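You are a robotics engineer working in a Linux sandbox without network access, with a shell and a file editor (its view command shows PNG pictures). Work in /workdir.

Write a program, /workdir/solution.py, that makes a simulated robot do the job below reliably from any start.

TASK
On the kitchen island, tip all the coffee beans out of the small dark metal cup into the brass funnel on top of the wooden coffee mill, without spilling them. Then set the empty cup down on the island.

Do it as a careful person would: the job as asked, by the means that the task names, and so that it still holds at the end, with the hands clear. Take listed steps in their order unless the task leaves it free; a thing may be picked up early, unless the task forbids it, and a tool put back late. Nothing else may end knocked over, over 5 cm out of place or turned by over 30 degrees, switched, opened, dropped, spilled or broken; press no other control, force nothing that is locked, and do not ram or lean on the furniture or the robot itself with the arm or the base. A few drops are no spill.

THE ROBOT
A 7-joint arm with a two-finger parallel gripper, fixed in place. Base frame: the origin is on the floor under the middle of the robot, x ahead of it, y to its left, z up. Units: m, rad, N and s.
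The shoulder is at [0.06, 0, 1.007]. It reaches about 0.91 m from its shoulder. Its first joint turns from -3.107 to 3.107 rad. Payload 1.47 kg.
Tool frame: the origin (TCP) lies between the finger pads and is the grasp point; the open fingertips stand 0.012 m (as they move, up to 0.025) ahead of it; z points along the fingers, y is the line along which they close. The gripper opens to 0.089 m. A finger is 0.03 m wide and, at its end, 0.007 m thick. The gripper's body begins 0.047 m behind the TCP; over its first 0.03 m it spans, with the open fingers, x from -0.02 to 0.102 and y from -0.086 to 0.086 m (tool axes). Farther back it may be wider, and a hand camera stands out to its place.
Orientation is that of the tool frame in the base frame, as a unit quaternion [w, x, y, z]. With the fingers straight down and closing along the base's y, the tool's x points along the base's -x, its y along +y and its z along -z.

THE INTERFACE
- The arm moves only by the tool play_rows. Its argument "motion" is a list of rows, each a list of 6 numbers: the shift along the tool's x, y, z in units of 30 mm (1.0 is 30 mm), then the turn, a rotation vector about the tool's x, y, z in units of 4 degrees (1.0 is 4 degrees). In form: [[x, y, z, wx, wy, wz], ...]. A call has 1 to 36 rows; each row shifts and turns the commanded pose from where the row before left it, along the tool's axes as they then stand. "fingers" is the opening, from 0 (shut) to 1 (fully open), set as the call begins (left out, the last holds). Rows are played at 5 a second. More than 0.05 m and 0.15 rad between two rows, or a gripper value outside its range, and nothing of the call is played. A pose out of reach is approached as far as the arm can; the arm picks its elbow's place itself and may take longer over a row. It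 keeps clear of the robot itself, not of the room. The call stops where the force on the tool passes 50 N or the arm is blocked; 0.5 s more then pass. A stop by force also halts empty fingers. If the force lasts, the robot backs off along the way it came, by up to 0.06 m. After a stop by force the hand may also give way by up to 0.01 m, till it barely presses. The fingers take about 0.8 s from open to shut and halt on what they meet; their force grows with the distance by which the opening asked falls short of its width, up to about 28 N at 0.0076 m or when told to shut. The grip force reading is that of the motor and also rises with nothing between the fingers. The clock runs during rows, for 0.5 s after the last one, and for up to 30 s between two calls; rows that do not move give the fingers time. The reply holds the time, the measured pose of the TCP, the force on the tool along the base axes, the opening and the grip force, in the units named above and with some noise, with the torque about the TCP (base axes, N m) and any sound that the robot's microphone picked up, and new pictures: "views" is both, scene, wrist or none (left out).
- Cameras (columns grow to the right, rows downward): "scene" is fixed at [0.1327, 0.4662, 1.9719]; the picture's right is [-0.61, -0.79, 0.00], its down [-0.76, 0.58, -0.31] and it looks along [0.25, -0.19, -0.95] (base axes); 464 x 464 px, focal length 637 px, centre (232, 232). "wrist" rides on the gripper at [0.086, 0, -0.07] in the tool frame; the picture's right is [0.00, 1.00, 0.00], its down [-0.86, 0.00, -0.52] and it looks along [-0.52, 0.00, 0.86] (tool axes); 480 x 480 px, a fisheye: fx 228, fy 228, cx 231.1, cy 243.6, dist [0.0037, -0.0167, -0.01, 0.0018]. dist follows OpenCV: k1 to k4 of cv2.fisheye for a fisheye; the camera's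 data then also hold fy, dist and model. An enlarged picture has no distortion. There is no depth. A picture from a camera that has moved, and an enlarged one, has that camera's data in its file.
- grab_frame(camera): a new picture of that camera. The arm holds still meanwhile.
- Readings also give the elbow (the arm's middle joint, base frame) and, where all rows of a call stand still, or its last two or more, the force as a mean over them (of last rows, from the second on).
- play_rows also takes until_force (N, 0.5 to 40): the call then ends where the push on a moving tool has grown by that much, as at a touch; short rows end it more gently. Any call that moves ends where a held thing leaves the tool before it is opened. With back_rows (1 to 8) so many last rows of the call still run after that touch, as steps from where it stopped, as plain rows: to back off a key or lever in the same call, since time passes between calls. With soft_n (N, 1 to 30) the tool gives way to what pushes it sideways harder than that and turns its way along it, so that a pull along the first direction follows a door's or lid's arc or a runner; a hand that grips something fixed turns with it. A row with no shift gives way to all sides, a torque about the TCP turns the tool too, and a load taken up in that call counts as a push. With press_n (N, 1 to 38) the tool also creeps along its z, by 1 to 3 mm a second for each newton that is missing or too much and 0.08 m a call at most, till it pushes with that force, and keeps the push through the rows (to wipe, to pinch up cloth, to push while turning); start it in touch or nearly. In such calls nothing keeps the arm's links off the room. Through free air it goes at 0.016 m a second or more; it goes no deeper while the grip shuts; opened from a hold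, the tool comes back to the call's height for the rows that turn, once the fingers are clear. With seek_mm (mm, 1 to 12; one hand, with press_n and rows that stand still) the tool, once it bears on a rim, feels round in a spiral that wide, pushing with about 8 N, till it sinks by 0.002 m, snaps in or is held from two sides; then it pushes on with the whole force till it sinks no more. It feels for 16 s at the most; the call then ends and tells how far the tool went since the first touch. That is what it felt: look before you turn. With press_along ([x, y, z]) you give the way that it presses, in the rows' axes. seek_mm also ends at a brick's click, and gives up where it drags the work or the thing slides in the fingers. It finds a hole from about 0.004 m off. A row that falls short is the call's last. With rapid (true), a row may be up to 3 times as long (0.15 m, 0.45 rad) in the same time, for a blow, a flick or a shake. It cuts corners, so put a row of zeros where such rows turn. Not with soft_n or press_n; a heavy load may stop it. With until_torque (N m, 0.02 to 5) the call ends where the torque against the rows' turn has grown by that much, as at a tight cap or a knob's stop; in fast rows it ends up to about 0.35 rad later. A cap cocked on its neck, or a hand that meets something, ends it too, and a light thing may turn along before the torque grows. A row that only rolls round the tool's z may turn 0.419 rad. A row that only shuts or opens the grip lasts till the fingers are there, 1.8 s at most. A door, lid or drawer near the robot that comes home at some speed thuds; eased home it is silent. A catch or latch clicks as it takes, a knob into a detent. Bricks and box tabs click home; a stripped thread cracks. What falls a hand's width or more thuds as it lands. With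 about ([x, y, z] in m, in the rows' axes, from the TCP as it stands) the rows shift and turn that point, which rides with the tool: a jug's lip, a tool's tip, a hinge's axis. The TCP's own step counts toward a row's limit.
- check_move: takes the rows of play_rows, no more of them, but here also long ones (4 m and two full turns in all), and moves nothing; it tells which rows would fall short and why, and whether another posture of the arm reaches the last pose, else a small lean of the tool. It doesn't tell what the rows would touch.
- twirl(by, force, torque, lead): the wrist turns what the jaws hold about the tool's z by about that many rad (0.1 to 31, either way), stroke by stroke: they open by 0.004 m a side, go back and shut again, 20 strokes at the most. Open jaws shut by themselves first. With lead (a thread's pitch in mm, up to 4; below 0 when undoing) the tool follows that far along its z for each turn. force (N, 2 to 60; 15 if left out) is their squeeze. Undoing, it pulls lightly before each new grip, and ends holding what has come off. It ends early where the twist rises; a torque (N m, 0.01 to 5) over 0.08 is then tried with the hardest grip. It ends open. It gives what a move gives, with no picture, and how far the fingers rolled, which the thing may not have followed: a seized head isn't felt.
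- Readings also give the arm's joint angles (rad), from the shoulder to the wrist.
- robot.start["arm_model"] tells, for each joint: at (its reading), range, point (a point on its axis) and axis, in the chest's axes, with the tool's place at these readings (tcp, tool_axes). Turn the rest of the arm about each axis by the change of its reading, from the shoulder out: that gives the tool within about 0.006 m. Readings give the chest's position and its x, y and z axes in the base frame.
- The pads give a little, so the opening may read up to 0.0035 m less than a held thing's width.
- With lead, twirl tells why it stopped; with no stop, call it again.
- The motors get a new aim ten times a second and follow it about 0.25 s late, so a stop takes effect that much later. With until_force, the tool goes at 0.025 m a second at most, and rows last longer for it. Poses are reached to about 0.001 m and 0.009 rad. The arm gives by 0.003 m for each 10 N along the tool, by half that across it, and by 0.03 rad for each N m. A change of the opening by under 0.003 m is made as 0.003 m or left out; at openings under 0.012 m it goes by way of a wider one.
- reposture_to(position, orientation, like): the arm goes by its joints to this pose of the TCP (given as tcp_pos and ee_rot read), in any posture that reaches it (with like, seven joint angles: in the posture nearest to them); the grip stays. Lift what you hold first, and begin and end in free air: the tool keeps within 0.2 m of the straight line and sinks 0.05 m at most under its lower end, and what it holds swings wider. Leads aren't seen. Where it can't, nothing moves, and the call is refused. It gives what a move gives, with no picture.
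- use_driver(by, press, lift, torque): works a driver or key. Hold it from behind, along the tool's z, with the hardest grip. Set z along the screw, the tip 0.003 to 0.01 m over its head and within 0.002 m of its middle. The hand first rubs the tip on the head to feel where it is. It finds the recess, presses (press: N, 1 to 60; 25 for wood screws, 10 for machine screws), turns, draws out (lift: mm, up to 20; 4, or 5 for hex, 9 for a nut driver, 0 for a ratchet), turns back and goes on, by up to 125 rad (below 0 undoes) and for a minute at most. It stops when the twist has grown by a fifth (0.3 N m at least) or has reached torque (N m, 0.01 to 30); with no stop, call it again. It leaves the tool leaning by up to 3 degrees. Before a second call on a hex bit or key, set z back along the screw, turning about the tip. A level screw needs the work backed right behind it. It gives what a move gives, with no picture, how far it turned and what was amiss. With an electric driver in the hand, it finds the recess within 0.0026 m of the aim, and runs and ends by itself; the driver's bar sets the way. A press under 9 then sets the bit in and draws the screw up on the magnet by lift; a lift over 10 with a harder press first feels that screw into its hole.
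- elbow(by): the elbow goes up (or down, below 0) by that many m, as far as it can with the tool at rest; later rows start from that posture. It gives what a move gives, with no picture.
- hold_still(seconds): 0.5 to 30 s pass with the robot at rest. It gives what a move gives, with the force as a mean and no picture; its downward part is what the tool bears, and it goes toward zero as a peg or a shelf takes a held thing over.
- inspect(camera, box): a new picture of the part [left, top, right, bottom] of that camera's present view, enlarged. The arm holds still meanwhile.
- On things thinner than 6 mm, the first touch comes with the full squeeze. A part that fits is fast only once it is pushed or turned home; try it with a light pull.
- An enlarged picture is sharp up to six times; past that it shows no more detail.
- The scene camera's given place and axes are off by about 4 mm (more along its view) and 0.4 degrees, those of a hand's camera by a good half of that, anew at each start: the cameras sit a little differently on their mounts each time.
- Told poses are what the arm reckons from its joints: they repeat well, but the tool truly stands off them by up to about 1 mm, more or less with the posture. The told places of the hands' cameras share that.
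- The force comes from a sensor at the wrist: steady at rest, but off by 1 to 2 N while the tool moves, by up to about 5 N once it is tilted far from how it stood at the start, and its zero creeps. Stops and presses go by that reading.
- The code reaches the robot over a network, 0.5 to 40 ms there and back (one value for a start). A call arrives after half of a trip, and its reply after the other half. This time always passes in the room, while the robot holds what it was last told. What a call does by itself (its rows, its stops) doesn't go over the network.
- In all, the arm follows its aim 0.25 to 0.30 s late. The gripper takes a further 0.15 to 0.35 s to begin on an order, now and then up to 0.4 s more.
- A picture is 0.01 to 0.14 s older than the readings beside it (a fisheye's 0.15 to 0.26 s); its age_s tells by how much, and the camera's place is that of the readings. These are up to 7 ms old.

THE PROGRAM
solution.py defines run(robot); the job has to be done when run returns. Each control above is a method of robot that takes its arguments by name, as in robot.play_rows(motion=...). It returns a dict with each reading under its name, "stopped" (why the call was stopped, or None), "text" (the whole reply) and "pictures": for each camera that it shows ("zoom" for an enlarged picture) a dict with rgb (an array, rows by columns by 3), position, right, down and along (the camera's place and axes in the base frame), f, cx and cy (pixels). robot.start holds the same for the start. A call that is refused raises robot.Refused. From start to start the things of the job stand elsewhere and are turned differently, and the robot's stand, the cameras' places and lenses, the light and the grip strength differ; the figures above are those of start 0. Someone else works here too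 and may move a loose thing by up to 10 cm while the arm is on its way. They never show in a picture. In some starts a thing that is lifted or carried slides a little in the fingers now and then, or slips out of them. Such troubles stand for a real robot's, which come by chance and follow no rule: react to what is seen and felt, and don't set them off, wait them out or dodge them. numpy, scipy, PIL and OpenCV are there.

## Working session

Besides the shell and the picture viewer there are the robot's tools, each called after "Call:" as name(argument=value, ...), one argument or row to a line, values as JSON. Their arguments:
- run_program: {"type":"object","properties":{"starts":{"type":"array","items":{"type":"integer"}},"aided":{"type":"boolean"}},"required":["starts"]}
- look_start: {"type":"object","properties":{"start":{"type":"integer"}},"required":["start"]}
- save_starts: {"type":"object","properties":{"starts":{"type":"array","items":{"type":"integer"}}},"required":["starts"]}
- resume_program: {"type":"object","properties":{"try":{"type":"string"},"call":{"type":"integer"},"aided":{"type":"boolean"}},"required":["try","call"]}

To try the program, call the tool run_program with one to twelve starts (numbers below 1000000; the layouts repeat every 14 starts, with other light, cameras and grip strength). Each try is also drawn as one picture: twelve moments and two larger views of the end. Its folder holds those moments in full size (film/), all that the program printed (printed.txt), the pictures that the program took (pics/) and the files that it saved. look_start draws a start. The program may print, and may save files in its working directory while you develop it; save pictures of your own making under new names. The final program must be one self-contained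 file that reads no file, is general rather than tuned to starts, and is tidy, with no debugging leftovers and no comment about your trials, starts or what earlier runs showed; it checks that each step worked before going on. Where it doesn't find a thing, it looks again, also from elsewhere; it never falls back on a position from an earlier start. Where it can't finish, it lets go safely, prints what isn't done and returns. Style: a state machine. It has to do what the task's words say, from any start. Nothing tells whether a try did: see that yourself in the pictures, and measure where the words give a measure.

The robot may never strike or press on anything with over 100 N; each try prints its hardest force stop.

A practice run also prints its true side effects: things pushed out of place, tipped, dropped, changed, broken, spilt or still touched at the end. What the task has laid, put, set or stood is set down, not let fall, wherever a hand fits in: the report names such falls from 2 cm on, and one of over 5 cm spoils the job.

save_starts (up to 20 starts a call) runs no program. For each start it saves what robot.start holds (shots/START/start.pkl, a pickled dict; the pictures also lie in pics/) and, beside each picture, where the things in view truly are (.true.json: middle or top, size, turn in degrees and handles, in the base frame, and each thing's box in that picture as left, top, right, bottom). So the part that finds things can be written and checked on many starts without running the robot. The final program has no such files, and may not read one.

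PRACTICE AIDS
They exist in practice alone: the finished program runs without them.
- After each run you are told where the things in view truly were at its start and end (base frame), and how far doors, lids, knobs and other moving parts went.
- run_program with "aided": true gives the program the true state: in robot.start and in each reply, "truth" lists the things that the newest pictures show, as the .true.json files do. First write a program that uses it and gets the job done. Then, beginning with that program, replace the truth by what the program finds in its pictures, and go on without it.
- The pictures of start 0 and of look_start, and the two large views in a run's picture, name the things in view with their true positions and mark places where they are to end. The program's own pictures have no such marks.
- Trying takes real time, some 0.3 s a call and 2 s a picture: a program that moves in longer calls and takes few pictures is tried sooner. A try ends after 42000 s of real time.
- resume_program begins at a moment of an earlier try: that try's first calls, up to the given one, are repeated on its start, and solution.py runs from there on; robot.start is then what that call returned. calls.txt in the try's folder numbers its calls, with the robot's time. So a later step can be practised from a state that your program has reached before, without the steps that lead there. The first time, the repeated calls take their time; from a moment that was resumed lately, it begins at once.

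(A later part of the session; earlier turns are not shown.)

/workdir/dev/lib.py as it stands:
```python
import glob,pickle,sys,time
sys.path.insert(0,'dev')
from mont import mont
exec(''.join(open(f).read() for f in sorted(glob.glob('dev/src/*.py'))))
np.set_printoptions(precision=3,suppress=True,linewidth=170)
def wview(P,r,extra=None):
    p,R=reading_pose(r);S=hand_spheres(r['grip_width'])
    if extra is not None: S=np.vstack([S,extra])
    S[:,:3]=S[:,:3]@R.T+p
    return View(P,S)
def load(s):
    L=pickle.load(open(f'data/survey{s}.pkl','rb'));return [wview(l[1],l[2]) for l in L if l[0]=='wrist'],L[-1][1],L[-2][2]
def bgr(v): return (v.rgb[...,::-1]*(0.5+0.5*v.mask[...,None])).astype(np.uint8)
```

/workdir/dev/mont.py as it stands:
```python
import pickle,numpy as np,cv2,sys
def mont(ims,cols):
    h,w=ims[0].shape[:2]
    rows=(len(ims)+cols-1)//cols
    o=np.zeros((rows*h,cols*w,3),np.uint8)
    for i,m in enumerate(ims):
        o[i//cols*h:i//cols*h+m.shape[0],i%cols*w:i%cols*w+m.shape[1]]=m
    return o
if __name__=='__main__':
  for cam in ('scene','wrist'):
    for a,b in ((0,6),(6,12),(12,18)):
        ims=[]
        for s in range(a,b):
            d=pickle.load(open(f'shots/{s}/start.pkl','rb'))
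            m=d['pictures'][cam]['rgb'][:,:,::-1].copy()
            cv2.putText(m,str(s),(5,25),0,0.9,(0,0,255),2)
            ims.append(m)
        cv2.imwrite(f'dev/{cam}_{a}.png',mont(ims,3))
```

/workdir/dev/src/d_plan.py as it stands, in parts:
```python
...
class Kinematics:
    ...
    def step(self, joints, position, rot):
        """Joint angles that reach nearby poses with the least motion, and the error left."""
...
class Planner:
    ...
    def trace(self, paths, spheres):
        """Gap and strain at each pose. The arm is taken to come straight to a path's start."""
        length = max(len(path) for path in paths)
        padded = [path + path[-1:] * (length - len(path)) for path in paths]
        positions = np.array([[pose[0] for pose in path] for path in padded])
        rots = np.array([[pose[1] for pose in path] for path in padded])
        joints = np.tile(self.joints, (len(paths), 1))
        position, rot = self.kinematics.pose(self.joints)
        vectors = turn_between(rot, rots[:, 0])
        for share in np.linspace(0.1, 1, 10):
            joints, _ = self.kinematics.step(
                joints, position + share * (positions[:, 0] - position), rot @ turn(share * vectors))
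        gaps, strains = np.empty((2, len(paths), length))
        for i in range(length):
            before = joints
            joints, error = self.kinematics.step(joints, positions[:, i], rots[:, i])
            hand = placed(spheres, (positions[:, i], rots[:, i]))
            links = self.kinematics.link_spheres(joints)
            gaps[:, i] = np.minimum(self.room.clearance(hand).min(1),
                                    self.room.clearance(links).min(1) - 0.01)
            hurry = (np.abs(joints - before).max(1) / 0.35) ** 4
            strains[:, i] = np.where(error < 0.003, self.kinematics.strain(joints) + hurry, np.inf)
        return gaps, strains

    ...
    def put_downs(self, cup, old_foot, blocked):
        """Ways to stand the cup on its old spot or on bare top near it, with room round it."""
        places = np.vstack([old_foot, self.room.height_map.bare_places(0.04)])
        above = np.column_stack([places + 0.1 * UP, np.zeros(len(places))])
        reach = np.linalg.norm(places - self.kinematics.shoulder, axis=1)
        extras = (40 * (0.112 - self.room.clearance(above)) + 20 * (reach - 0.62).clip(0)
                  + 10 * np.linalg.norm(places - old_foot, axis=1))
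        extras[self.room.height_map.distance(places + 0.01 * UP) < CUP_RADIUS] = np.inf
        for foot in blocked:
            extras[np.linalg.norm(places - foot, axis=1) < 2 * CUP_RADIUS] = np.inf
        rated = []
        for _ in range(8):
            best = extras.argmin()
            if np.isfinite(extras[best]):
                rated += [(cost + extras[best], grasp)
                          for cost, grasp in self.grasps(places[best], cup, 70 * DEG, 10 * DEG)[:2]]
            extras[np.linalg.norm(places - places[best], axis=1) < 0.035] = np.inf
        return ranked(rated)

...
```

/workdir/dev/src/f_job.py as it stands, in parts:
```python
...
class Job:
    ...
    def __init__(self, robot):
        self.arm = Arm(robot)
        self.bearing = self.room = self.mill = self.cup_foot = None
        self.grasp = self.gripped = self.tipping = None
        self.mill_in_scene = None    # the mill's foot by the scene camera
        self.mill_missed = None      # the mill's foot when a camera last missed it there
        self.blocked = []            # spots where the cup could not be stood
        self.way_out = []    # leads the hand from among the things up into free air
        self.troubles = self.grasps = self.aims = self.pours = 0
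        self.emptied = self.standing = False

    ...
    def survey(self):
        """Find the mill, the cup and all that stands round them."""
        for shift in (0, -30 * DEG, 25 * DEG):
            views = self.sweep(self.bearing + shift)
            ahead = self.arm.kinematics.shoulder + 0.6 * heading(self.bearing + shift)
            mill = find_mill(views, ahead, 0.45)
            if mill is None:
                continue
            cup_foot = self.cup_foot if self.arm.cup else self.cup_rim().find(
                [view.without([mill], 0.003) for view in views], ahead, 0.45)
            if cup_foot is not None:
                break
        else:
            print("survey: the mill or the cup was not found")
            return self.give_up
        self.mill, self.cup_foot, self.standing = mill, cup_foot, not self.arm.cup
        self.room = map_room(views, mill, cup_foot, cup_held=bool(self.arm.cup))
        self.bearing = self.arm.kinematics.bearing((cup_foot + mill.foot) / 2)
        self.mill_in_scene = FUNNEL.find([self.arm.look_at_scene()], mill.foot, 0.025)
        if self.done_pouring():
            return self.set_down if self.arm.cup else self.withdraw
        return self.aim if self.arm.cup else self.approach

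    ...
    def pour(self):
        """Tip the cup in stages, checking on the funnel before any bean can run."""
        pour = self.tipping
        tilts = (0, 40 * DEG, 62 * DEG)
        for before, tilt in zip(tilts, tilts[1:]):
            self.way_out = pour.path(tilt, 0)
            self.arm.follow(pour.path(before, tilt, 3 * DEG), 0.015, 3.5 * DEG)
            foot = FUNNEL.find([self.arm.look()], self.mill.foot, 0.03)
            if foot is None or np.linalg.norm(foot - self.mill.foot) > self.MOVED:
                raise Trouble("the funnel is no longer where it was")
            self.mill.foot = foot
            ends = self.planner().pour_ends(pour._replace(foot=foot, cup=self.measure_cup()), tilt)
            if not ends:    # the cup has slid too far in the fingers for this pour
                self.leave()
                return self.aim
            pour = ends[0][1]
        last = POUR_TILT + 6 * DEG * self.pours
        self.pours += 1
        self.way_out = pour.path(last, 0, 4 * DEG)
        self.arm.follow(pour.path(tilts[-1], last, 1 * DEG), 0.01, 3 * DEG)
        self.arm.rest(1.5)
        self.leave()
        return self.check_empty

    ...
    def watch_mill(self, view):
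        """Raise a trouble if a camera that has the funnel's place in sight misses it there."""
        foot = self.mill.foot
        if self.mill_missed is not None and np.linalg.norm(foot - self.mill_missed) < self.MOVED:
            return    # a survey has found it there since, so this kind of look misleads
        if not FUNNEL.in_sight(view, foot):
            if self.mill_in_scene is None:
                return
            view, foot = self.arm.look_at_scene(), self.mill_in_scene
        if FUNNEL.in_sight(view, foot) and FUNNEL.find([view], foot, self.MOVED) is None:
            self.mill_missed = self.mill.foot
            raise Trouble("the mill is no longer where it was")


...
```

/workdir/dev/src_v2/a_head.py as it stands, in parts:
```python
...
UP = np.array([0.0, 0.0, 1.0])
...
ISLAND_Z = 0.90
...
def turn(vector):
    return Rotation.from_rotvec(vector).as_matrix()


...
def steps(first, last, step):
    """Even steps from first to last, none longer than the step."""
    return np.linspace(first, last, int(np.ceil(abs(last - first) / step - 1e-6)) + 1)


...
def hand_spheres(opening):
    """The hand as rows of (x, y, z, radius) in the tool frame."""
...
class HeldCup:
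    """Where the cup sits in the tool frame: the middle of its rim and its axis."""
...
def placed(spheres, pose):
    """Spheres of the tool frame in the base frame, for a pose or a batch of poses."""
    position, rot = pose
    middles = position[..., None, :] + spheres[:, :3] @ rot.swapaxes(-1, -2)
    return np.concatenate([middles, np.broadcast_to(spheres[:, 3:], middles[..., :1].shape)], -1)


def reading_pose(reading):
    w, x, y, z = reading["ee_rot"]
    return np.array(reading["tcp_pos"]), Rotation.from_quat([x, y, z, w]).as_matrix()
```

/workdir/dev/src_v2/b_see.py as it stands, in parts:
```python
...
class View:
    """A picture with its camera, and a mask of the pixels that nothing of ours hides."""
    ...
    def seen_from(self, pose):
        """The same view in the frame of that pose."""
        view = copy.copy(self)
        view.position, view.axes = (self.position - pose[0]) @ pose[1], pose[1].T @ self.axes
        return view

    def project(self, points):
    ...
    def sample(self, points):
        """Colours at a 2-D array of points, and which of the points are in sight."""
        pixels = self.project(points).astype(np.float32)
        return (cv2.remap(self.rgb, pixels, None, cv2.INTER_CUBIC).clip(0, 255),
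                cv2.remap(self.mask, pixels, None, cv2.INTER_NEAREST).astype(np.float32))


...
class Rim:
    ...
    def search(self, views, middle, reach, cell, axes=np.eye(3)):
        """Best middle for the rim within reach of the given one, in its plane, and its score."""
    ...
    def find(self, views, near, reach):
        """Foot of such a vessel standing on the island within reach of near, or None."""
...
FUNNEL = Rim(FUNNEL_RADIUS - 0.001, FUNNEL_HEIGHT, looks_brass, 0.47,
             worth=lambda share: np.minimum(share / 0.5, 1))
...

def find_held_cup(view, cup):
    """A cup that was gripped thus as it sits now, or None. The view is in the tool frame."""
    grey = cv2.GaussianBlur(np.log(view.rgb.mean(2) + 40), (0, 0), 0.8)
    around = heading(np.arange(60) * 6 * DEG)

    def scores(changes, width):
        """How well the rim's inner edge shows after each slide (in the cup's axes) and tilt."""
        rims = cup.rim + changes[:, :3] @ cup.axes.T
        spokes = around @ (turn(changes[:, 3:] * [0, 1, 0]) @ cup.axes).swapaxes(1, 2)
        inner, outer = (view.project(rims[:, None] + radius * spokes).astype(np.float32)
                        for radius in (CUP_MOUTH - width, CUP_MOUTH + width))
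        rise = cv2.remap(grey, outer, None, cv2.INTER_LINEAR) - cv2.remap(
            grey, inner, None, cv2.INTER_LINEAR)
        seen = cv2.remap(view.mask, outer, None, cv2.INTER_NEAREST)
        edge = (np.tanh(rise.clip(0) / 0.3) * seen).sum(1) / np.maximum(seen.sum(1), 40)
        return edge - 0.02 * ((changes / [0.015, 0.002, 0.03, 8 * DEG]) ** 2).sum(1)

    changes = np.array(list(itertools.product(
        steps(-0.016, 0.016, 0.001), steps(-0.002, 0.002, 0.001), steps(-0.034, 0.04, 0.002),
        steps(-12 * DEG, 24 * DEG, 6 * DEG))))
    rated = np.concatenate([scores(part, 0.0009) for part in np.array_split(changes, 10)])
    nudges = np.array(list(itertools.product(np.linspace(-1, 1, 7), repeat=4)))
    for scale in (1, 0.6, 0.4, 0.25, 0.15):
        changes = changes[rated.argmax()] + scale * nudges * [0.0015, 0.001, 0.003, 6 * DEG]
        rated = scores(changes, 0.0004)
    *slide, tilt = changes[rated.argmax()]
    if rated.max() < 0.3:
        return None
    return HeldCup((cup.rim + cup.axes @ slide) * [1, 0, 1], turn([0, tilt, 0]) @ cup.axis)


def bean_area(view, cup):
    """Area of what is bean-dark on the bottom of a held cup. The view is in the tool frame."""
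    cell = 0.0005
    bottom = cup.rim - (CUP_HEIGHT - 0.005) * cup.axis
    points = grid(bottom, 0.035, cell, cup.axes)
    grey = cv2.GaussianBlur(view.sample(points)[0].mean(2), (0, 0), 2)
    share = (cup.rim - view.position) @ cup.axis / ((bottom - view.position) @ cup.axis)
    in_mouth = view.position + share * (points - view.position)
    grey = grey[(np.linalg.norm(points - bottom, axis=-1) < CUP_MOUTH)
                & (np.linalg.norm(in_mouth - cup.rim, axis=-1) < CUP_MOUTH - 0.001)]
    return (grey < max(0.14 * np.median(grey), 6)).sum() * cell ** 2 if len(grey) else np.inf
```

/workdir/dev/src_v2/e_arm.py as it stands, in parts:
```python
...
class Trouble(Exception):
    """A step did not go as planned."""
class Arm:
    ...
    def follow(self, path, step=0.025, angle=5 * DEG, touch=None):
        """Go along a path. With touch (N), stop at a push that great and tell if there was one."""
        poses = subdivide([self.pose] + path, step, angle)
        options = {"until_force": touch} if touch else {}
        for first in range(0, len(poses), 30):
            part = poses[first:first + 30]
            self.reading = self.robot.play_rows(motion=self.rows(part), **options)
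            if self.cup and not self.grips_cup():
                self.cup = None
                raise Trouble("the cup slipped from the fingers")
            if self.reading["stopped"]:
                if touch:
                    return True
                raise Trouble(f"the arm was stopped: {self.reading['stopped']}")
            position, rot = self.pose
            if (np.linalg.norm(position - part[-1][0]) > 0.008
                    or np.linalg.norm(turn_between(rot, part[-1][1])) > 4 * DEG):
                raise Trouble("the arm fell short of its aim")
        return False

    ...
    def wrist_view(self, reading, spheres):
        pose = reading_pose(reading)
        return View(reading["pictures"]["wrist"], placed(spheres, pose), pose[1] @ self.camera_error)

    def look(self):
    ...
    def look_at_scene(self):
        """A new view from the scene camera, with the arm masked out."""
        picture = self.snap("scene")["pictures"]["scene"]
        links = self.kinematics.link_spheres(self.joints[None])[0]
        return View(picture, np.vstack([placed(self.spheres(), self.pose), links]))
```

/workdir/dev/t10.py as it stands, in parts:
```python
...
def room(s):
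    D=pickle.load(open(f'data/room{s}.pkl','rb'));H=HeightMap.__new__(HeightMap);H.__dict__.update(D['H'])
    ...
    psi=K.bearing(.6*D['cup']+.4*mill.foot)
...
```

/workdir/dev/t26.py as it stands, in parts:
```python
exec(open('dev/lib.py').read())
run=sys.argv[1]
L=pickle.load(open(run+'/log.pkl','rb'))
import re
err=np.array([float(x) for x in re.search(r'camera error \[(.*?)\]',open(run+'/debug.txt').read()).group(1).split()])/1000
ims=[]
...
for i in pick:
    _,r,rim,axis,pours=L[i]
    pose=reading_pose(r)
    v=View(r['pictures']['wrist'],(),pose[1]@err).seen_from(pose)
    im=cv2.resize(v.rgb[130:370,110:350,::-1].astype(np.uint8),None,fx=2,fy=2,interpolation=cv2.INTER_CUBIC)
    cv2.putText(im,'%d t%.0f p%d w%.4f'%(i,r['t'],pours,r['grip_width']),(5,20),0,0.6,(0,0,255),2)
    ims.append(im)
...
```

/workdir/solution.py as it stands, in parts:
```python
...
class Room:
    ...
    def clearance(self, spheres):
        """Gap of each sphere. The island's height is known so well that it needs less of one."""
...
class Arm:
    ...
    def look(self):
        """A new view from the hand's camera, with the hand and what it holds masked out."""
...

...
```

View /workdir/runs/021_start23/film.png

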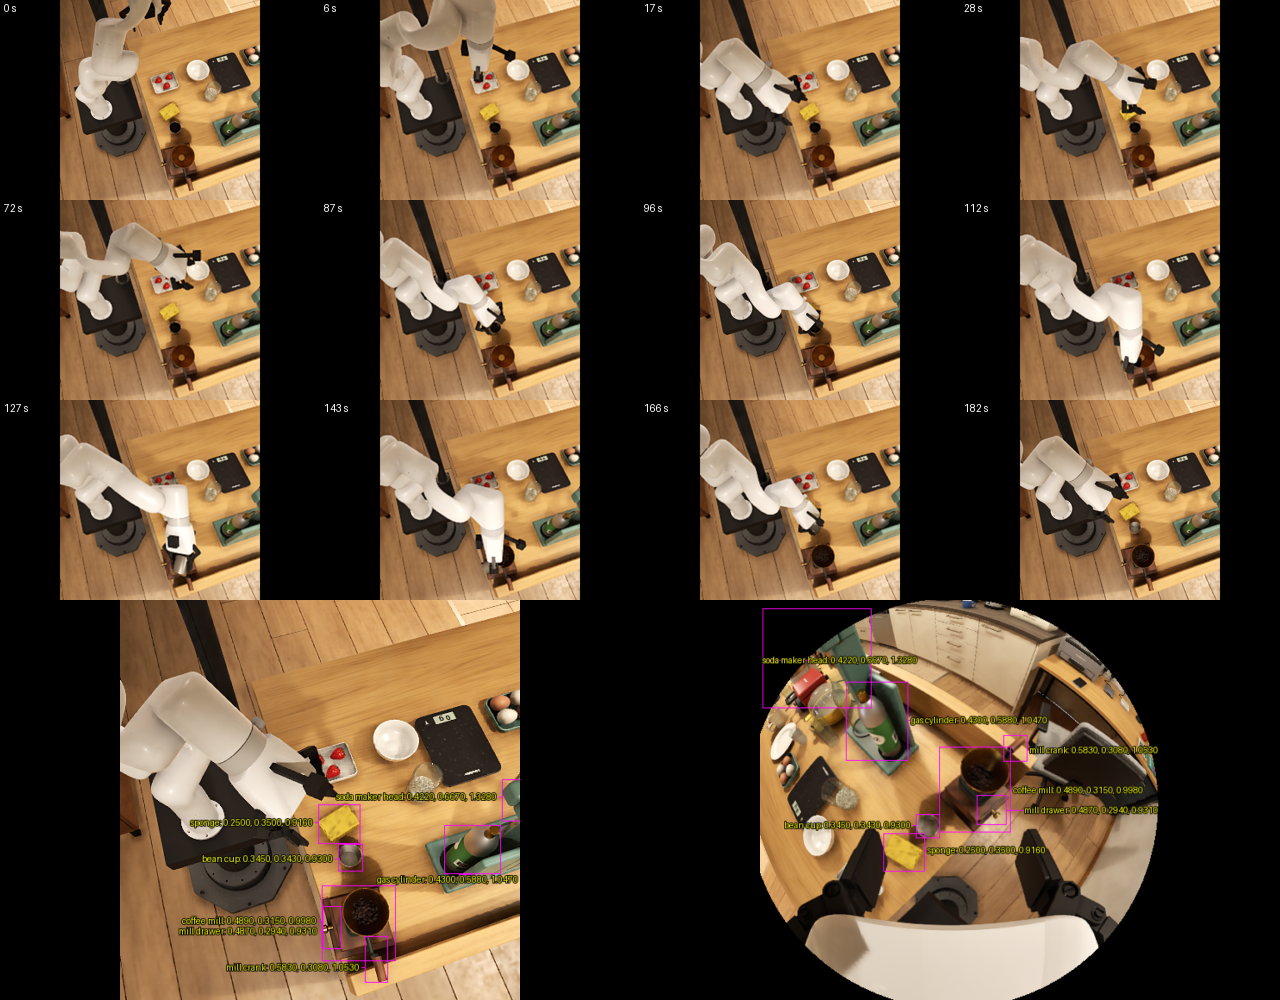

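```bash
cd /workdir && cat > dev/t30.py <<'EOF'
exec(open('dev/lib.py').read())
import re
src=open('dev/src/b_see.py').read()
exec(src[src.index('def find_held_cup'):src.index('def bean_area')].replace('steps(-0.002, 0.002, 0.001)','steps(-0.008, 0.008, 0.001)').replace('[0.015, 0.002,','[0.015, 0.02,').replace(' * [1, 0, 1]','').replace('return HeldCup(','return (').replace('steps(-0.034, 0.04, 0.002)','steps(-0.01, 0.02, 0.002)'))
for run in sys.argv[1:]:
    L=pickle.load(open(run+'/log.pkl','rb'))
    err=np.array([float(x) for x in re.search(r'camera error \[(.*?)\]',open(run+'/debug.txt').read()).group(1).split()])/1000
    o=[]
    for _,r,rim,axis,pours in L[:3]:
        pose=reading_pose(r);hand=hand_spheres(r['grip_width'])
        palm = hand[(hand[:, 2] < -0.055) & (np.abs(hand[:, 1]) < 0.041)]
        v=View(r['pictures']['wrist'],placed(palm,pose),pose[1]@err).seen_from(pose)
        c=find_held_cup(v,HeldCup(rim,axis));o.append(None if c is None else round(c[0][1]*1000,1))
    print(run,err*1000,o)
EOF
python3 dev/t30.py runs/021_start2[1-7] runs/020_start[2-6]; python3 dev/t26.py runs/021_start22
```

```text
runs/021_start21 [ 0.672 -1.505 -2.403] [np.float64(0.2), np.float64(0.1), np.float64(-0.2)]
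runs/021_start22 [ 2.404  1.067 -4.916] [np.float64(0.4), np.float64(0.4), np.float64(0.3)]
runs/021_start23 [-1.948 -0.271 -2.916] [np.float64(0.4), np.float64(0.2), np.float64(0.1)]
runs/021_start24 [ 3.854 -2.587 -7.395] [np.float64(0.1), np.float64(0.2), np.float64(0.2)]
runs/021_start25 [ 2.597  2.244 -5.784] [np.float64(-0.1), np.float64(0.2), np.float64(0.3)]
runs/021_start26 [ 0.841 -2.387 -0.954] [np.float64(-0.1), np.float64(-0.4), np.float64(-0.4)]
runs/021_start27 [ 1.359 -0.997 -4.596] [np.float64(0.4), np.float64(0.4), np.float64(0.4)]
runs/020_start2 [ 1.695 -3.044 -6.018] [np.float64(0.2), np.float64(0.4), np.float64(0.3)]
runs/020_start3 [-1.781 -2.831 -1.148] [np.float64(0.0), np.float64(0.2), np.float64(-0.2)]
runs/020_start4 [ 1.016  1.792 -0.133] [np.float64(-8.0), np.float64(0.3), np.float64(0.2)]
runs/020_start5 [-0.332 -1.747 -3.855] [np.float64(0.1), np.float64(-0.3), np.float64(0.0)]
runs/020_start6 [ 3.492 -2.833 -3.163] [np.float64(0.0), np.float64(-0.4), np.float64(-0.0)]
6
```

View /workdir/dev/m.png

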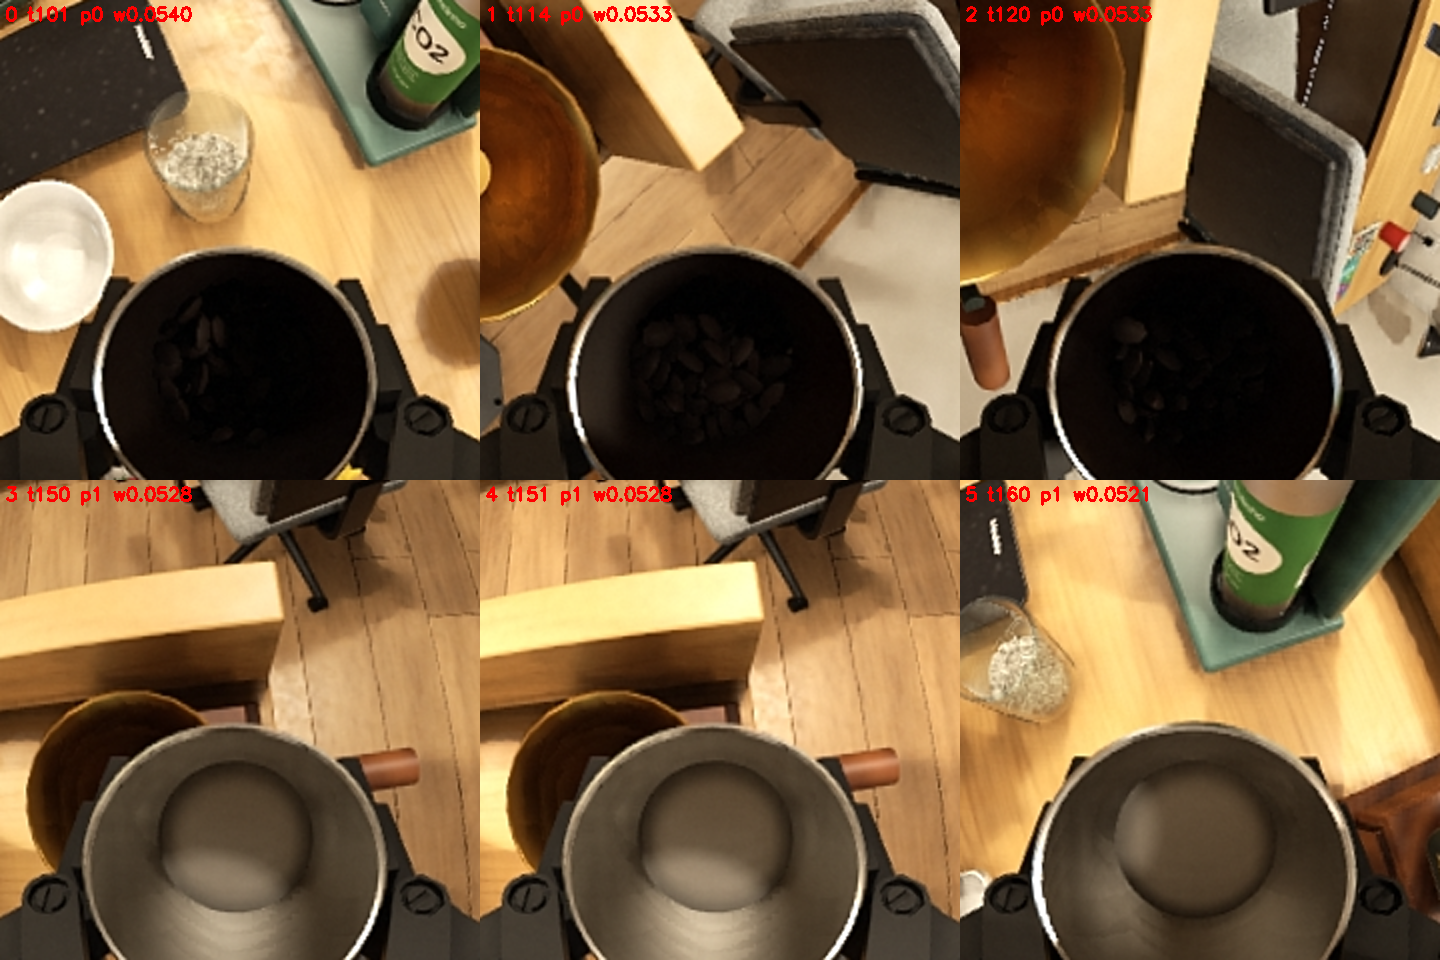

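```bash
cd /workdir && python3 -c "
import cv2;print(cv2.imread('runs/021_start23/film/11_182s.png').shape)"; cat > dev/t31.py <<'EOF'
# before/after close-ups round the mill from the scene camera
exec(open('dev/lib.py').read())
import re,json
ims=[]
for run in sys.argv[1:]:
    fs=sorted(glob.glob(run+'/film/*.png'));a,b=cv2.imread(fs[0]),cv2.imread(fs[-1])
    J=json.load(open(run+'/pics/000_scene.json'));J['rgb']=a
    v=View(J);k=a.shape[0]/464
    try: m=re.findall(r'find funnel \d+ \w+ \[(.*?)\]',open(run+'/debug.txt').read())[-1]
    except Exception:
        v=View(dict(J,rgb=cv2.imread(run+'/pics/000_scene.png')[...,::-1]));al=v.axes[:,2]
        m=','.join(map(str,FUNNEL.find([v],v.position+al*(ISLAND_Z-v.position[2])/al[2],0.5)[:2]))
    c=(v.project(np.array([*map(float,m.split(',')),0.98]))*k).astype(int);h=int(110*k)
    b=cv2.copyMakeBorder(b,h,h,h,h,cv2.BORDER_CONSTANT)[c[1]:c[1]+2*h,c[0]:c[0]+2*h]
    b=cv2.resize(b,(480,480),interpolation=cv2.INTER_CUBIC);b=(255*(b/255.)**0.7).astype(np.uint8)
    cv2.putText(b,run[5:],(5,20),0,0.6,(0,0,255),2);ims.append(b)
cv2.imwrite('dev/m.png',mont(ims,4))
EOF
python3 dev/t31.py runs/020_start[0-6] runs/021_start*
```

```text
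(400, 640, 3)
```

View /workdir/dev/m.png

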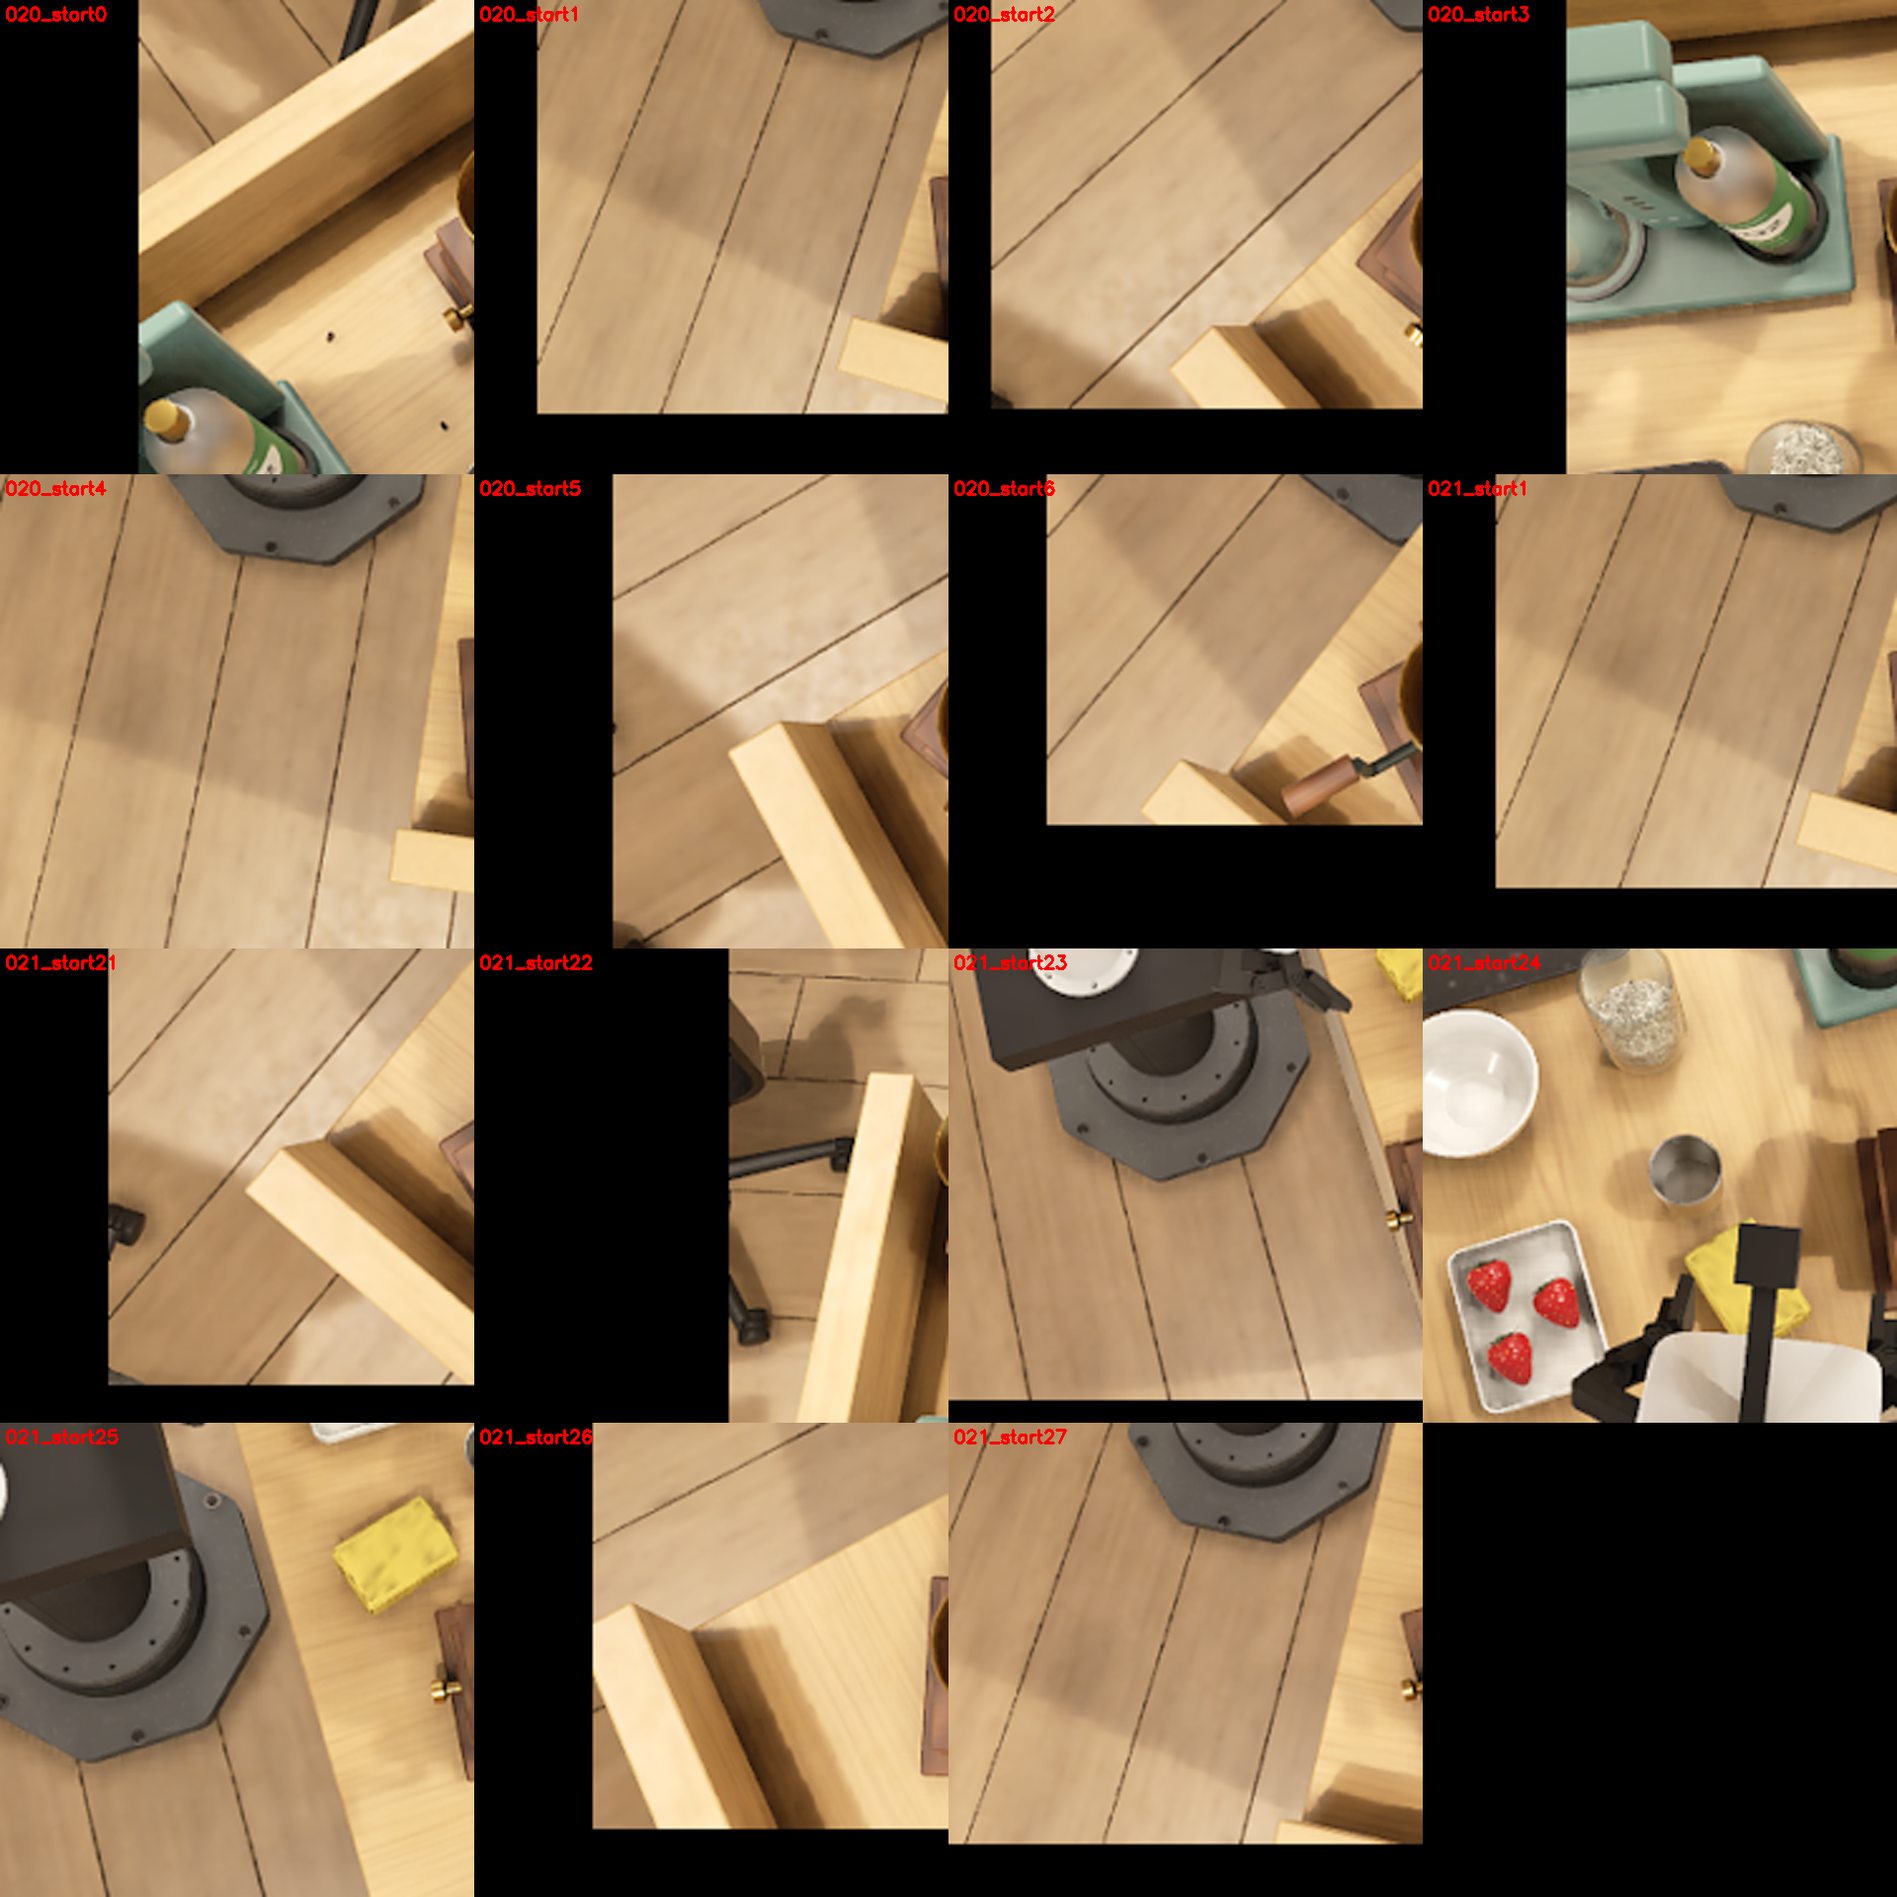

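```bash
cd /workdir && sed -i 's/\*k).astype(int);h=int(110\*k)/*k+[120,0]).astype(int);h=int(110*k)/' dev/t31.py && python3 dev/t31.py runs/020_start[0-6] runs/021_start*
```

```text
(no output)
```

View /workdir/dev/m.png

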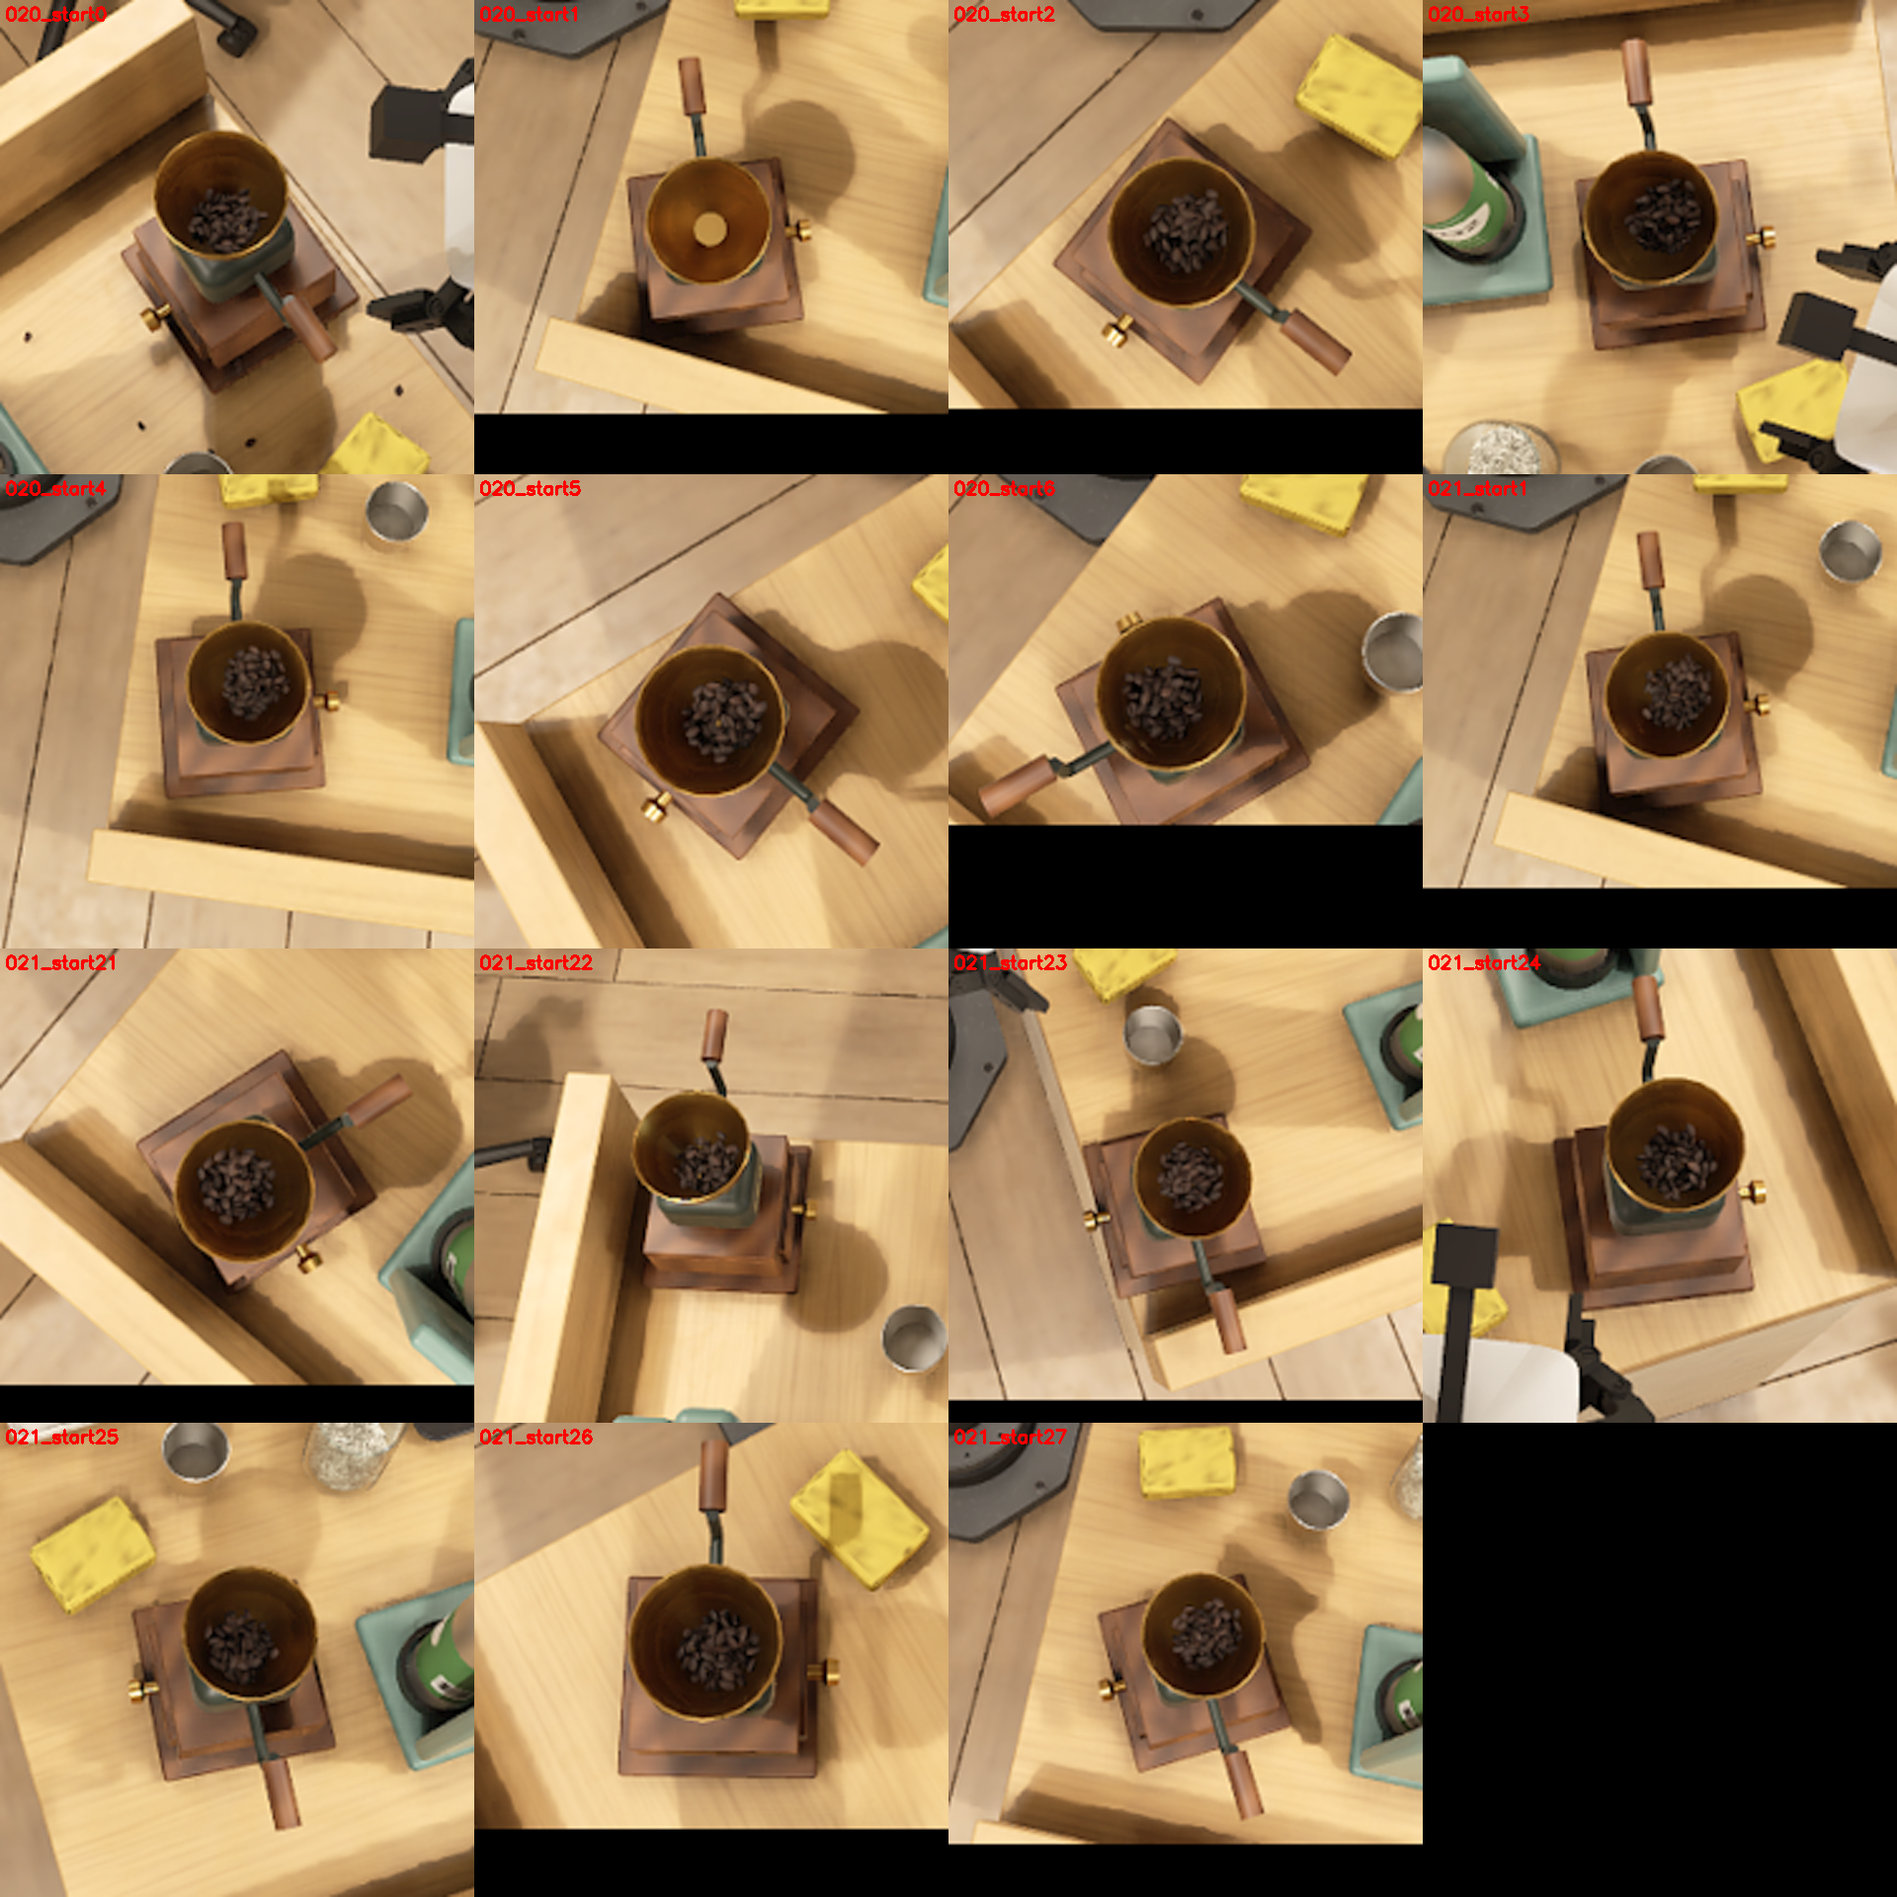

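```bash
cd /workdir && python3 - <<'EOF'
def sub(f,a,b):
    s=open(f).read(); assert s.count(a)==1,(f,a,s.count(a)); open(f,'w').write(s.replace(a,b))
f='dev/src/d_plan.py'
sub(f,'''        extras = (40 * (0.112 - self.room.clearance(above)) + 20 * (reach - 0.62).clip(0)
                  + 10 * np.linalg.norm(places - old_foot, axis=1))
''','''        extras = (40 * (0.112 - self.room.clearance(above)).clip(0) + 20 * (reach - 0.62).clip(0)
                  + 10 * np.linalg.norm(places - old_foot, axis=1))
        extras[places[:, 0] < self.kinematics.shoulder[0]] = np.inf    # no survey looks behind
''')
f='dev/src/f_job.py'
sub(f,'''            foot = FUNNEL.find([self.arm.look()], self.mill.foot, 0.03)
            if foot is None or np.linalg.norm(foot - self.mill.foot) > self.MOVED:
''','''            foot = FUNNEL.find([self.arm.look()], self.mill.foot, 0.04)
            if foot is None or np.linalg.norm(foot - self.mill.foot) > 0.022:
''')
EOF
awk 'length>100{print FILENAME":"FNR": "$0}' dev/src/*.py; python3 -m pyflakes solution.py 2>&1 | head; grep -n "    return *$\| $" dev/src/*.py | head
```

```text
dev/src/a_head.py:181:             yield self.foot + np.vstack([ring + bottom * UP, ring + (top + margin) * UP]) @ self.axes.T
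dev/src/b_see.py:190:     score = ndimage.gaussian_filter1d(score / np.maximum(sight, 0.35 * len(views)), 1.5, mode="wrap")
dev/src/d_plan.py:135:                 joints, position + share * (positions[:, 0] - position), rot @ turn(share * vectors))
dev/src/e_arm.py:102:         return View(reading["pictures"]["wrist"], placed(spheres, pose), pose[1] @ self.camera_error)
python3.13: No module named pyflakes
dev/src/b_see.py:24:            return
dev/src/f_job.py:218:                return
dev/src/f_job.py:295:                return
```

```bash
cd /workdir && grep -n -i "mill\|moved" runs/00*start2/printed.txt 2>/dev/null | head; ls runs | head -60 | tr '\n' ' '
```

```text
runs/007_start2/printed.txt:7:    cup=np.array(T['bean cup']['centre']);mill=np.array(T['coffee mill']['centre'])
002_start11 003_start0 004_start0 005_start7 006_start7 007_start2 008_start2 009_start2 010_start6 011_start0 011_start1 011_start11 011_start6 012_start1 012_start6 013_start0 013_start1 013_start11 013_start2 013_start3 013_start6 013_start9 014_start0 014_start1 014_start3 014_start6 014_start9 015_start10 015_start12 015_start13 015_start2 015_start4 015_start5 015_start7 015_start8 016_start2 016_start6 017_start0 017_start11 017_start12 017_start4 018_start0 018_start11 018_start4 019_start13 019_start3 019_start7 019_start9 020_start0 020_start1 020_start2 020_start3 020_start4 020_start5 020_start6 021_start1 021_start21 021_start22 021_start23 021_start24 
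```

```bash
cd /workdir && python3 - <<'EOF'
def sub(f,a,b):
    s=open(f).read(); assert s.count(a)==1,(f,a,s.count(a)); open(f,'w').write(s.replace(a,b))
sub('dev/src/a_head.py','''            yield self.foot + np.vstack([ring + bottom * UP, ring + (top + margin) * UP]) @ self.axes.T
''','''            edges = np.vstack([ring + bottom * UP, ring + (top + margin) * UP])
            yield self.foot + edges @ self.axes.T
''')
sub('dev/src/b_see.py','''    score = ndimage.gaussian_filter1d(score / np.maximum(sight, 0.35 * len(views)), 1.5, mode="wrap")
''','''    score = score / np.maximum(sight, 0.35 * len(views))
    score = ndimage.gaussian_filter1d(score, 1.5, mode="wrap")
''')
sub('dev/src/d_plan.py','''            joints, _ = self.kinematics.step(
                joints, position + share * (positions[:, 0] - position), rot @ turn(share * vectors))
''','''            between = position + share * (positions[:, 0] - position)
            joints, _ = self.kinematics.step(joints, between, rot @ turn(share * vectors))
''')
sub('dev/src/e_arm.py','''        pose = reading_pose(reading)
        return View(reading["pictures"]["wrist"], placed(spheres, pose), pose[1] @ self.camera_error)
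''','''        picture, pose = reading["pictures"]["wrist"], reading_pose(reading)
        return View(picture, placed(spheres, pose), pose[1] @ self.camera_error)
''')
f='dev/src/f_job.py'
sub(f,'''        self.mill_in_scene = FUNNEL.find([self.arm.look_at_scene()], mill.foot, 0.025)
''','''        in_scene = FUNNEL.find([self.arm.look_at_scene()], mill.foot, 0.025)
        self.mill_in_scene = mill.foot if in_scene is None else in_scene
''')
sub(f,'''            if self.mill_in_scene is None:
                return
''','')
sub(f,'''        self.way_out = []    # leads the hand from among the things up into free air
''','''        self.way_out = []            # leads the hand from among the things up into free air
''')
sub('dev/src/e_arm.py','''raise Trouble("the cup slipped from the fingers")''','''raise Trouble("the cup slipped from the fingers, which may have spilt beans")''')
EOF
awk 'length>100{print FILENAME":"FNR": "$0}' dev/src/*.py; sh dev/build.sh debug
```

```text
1338 solution.py
```

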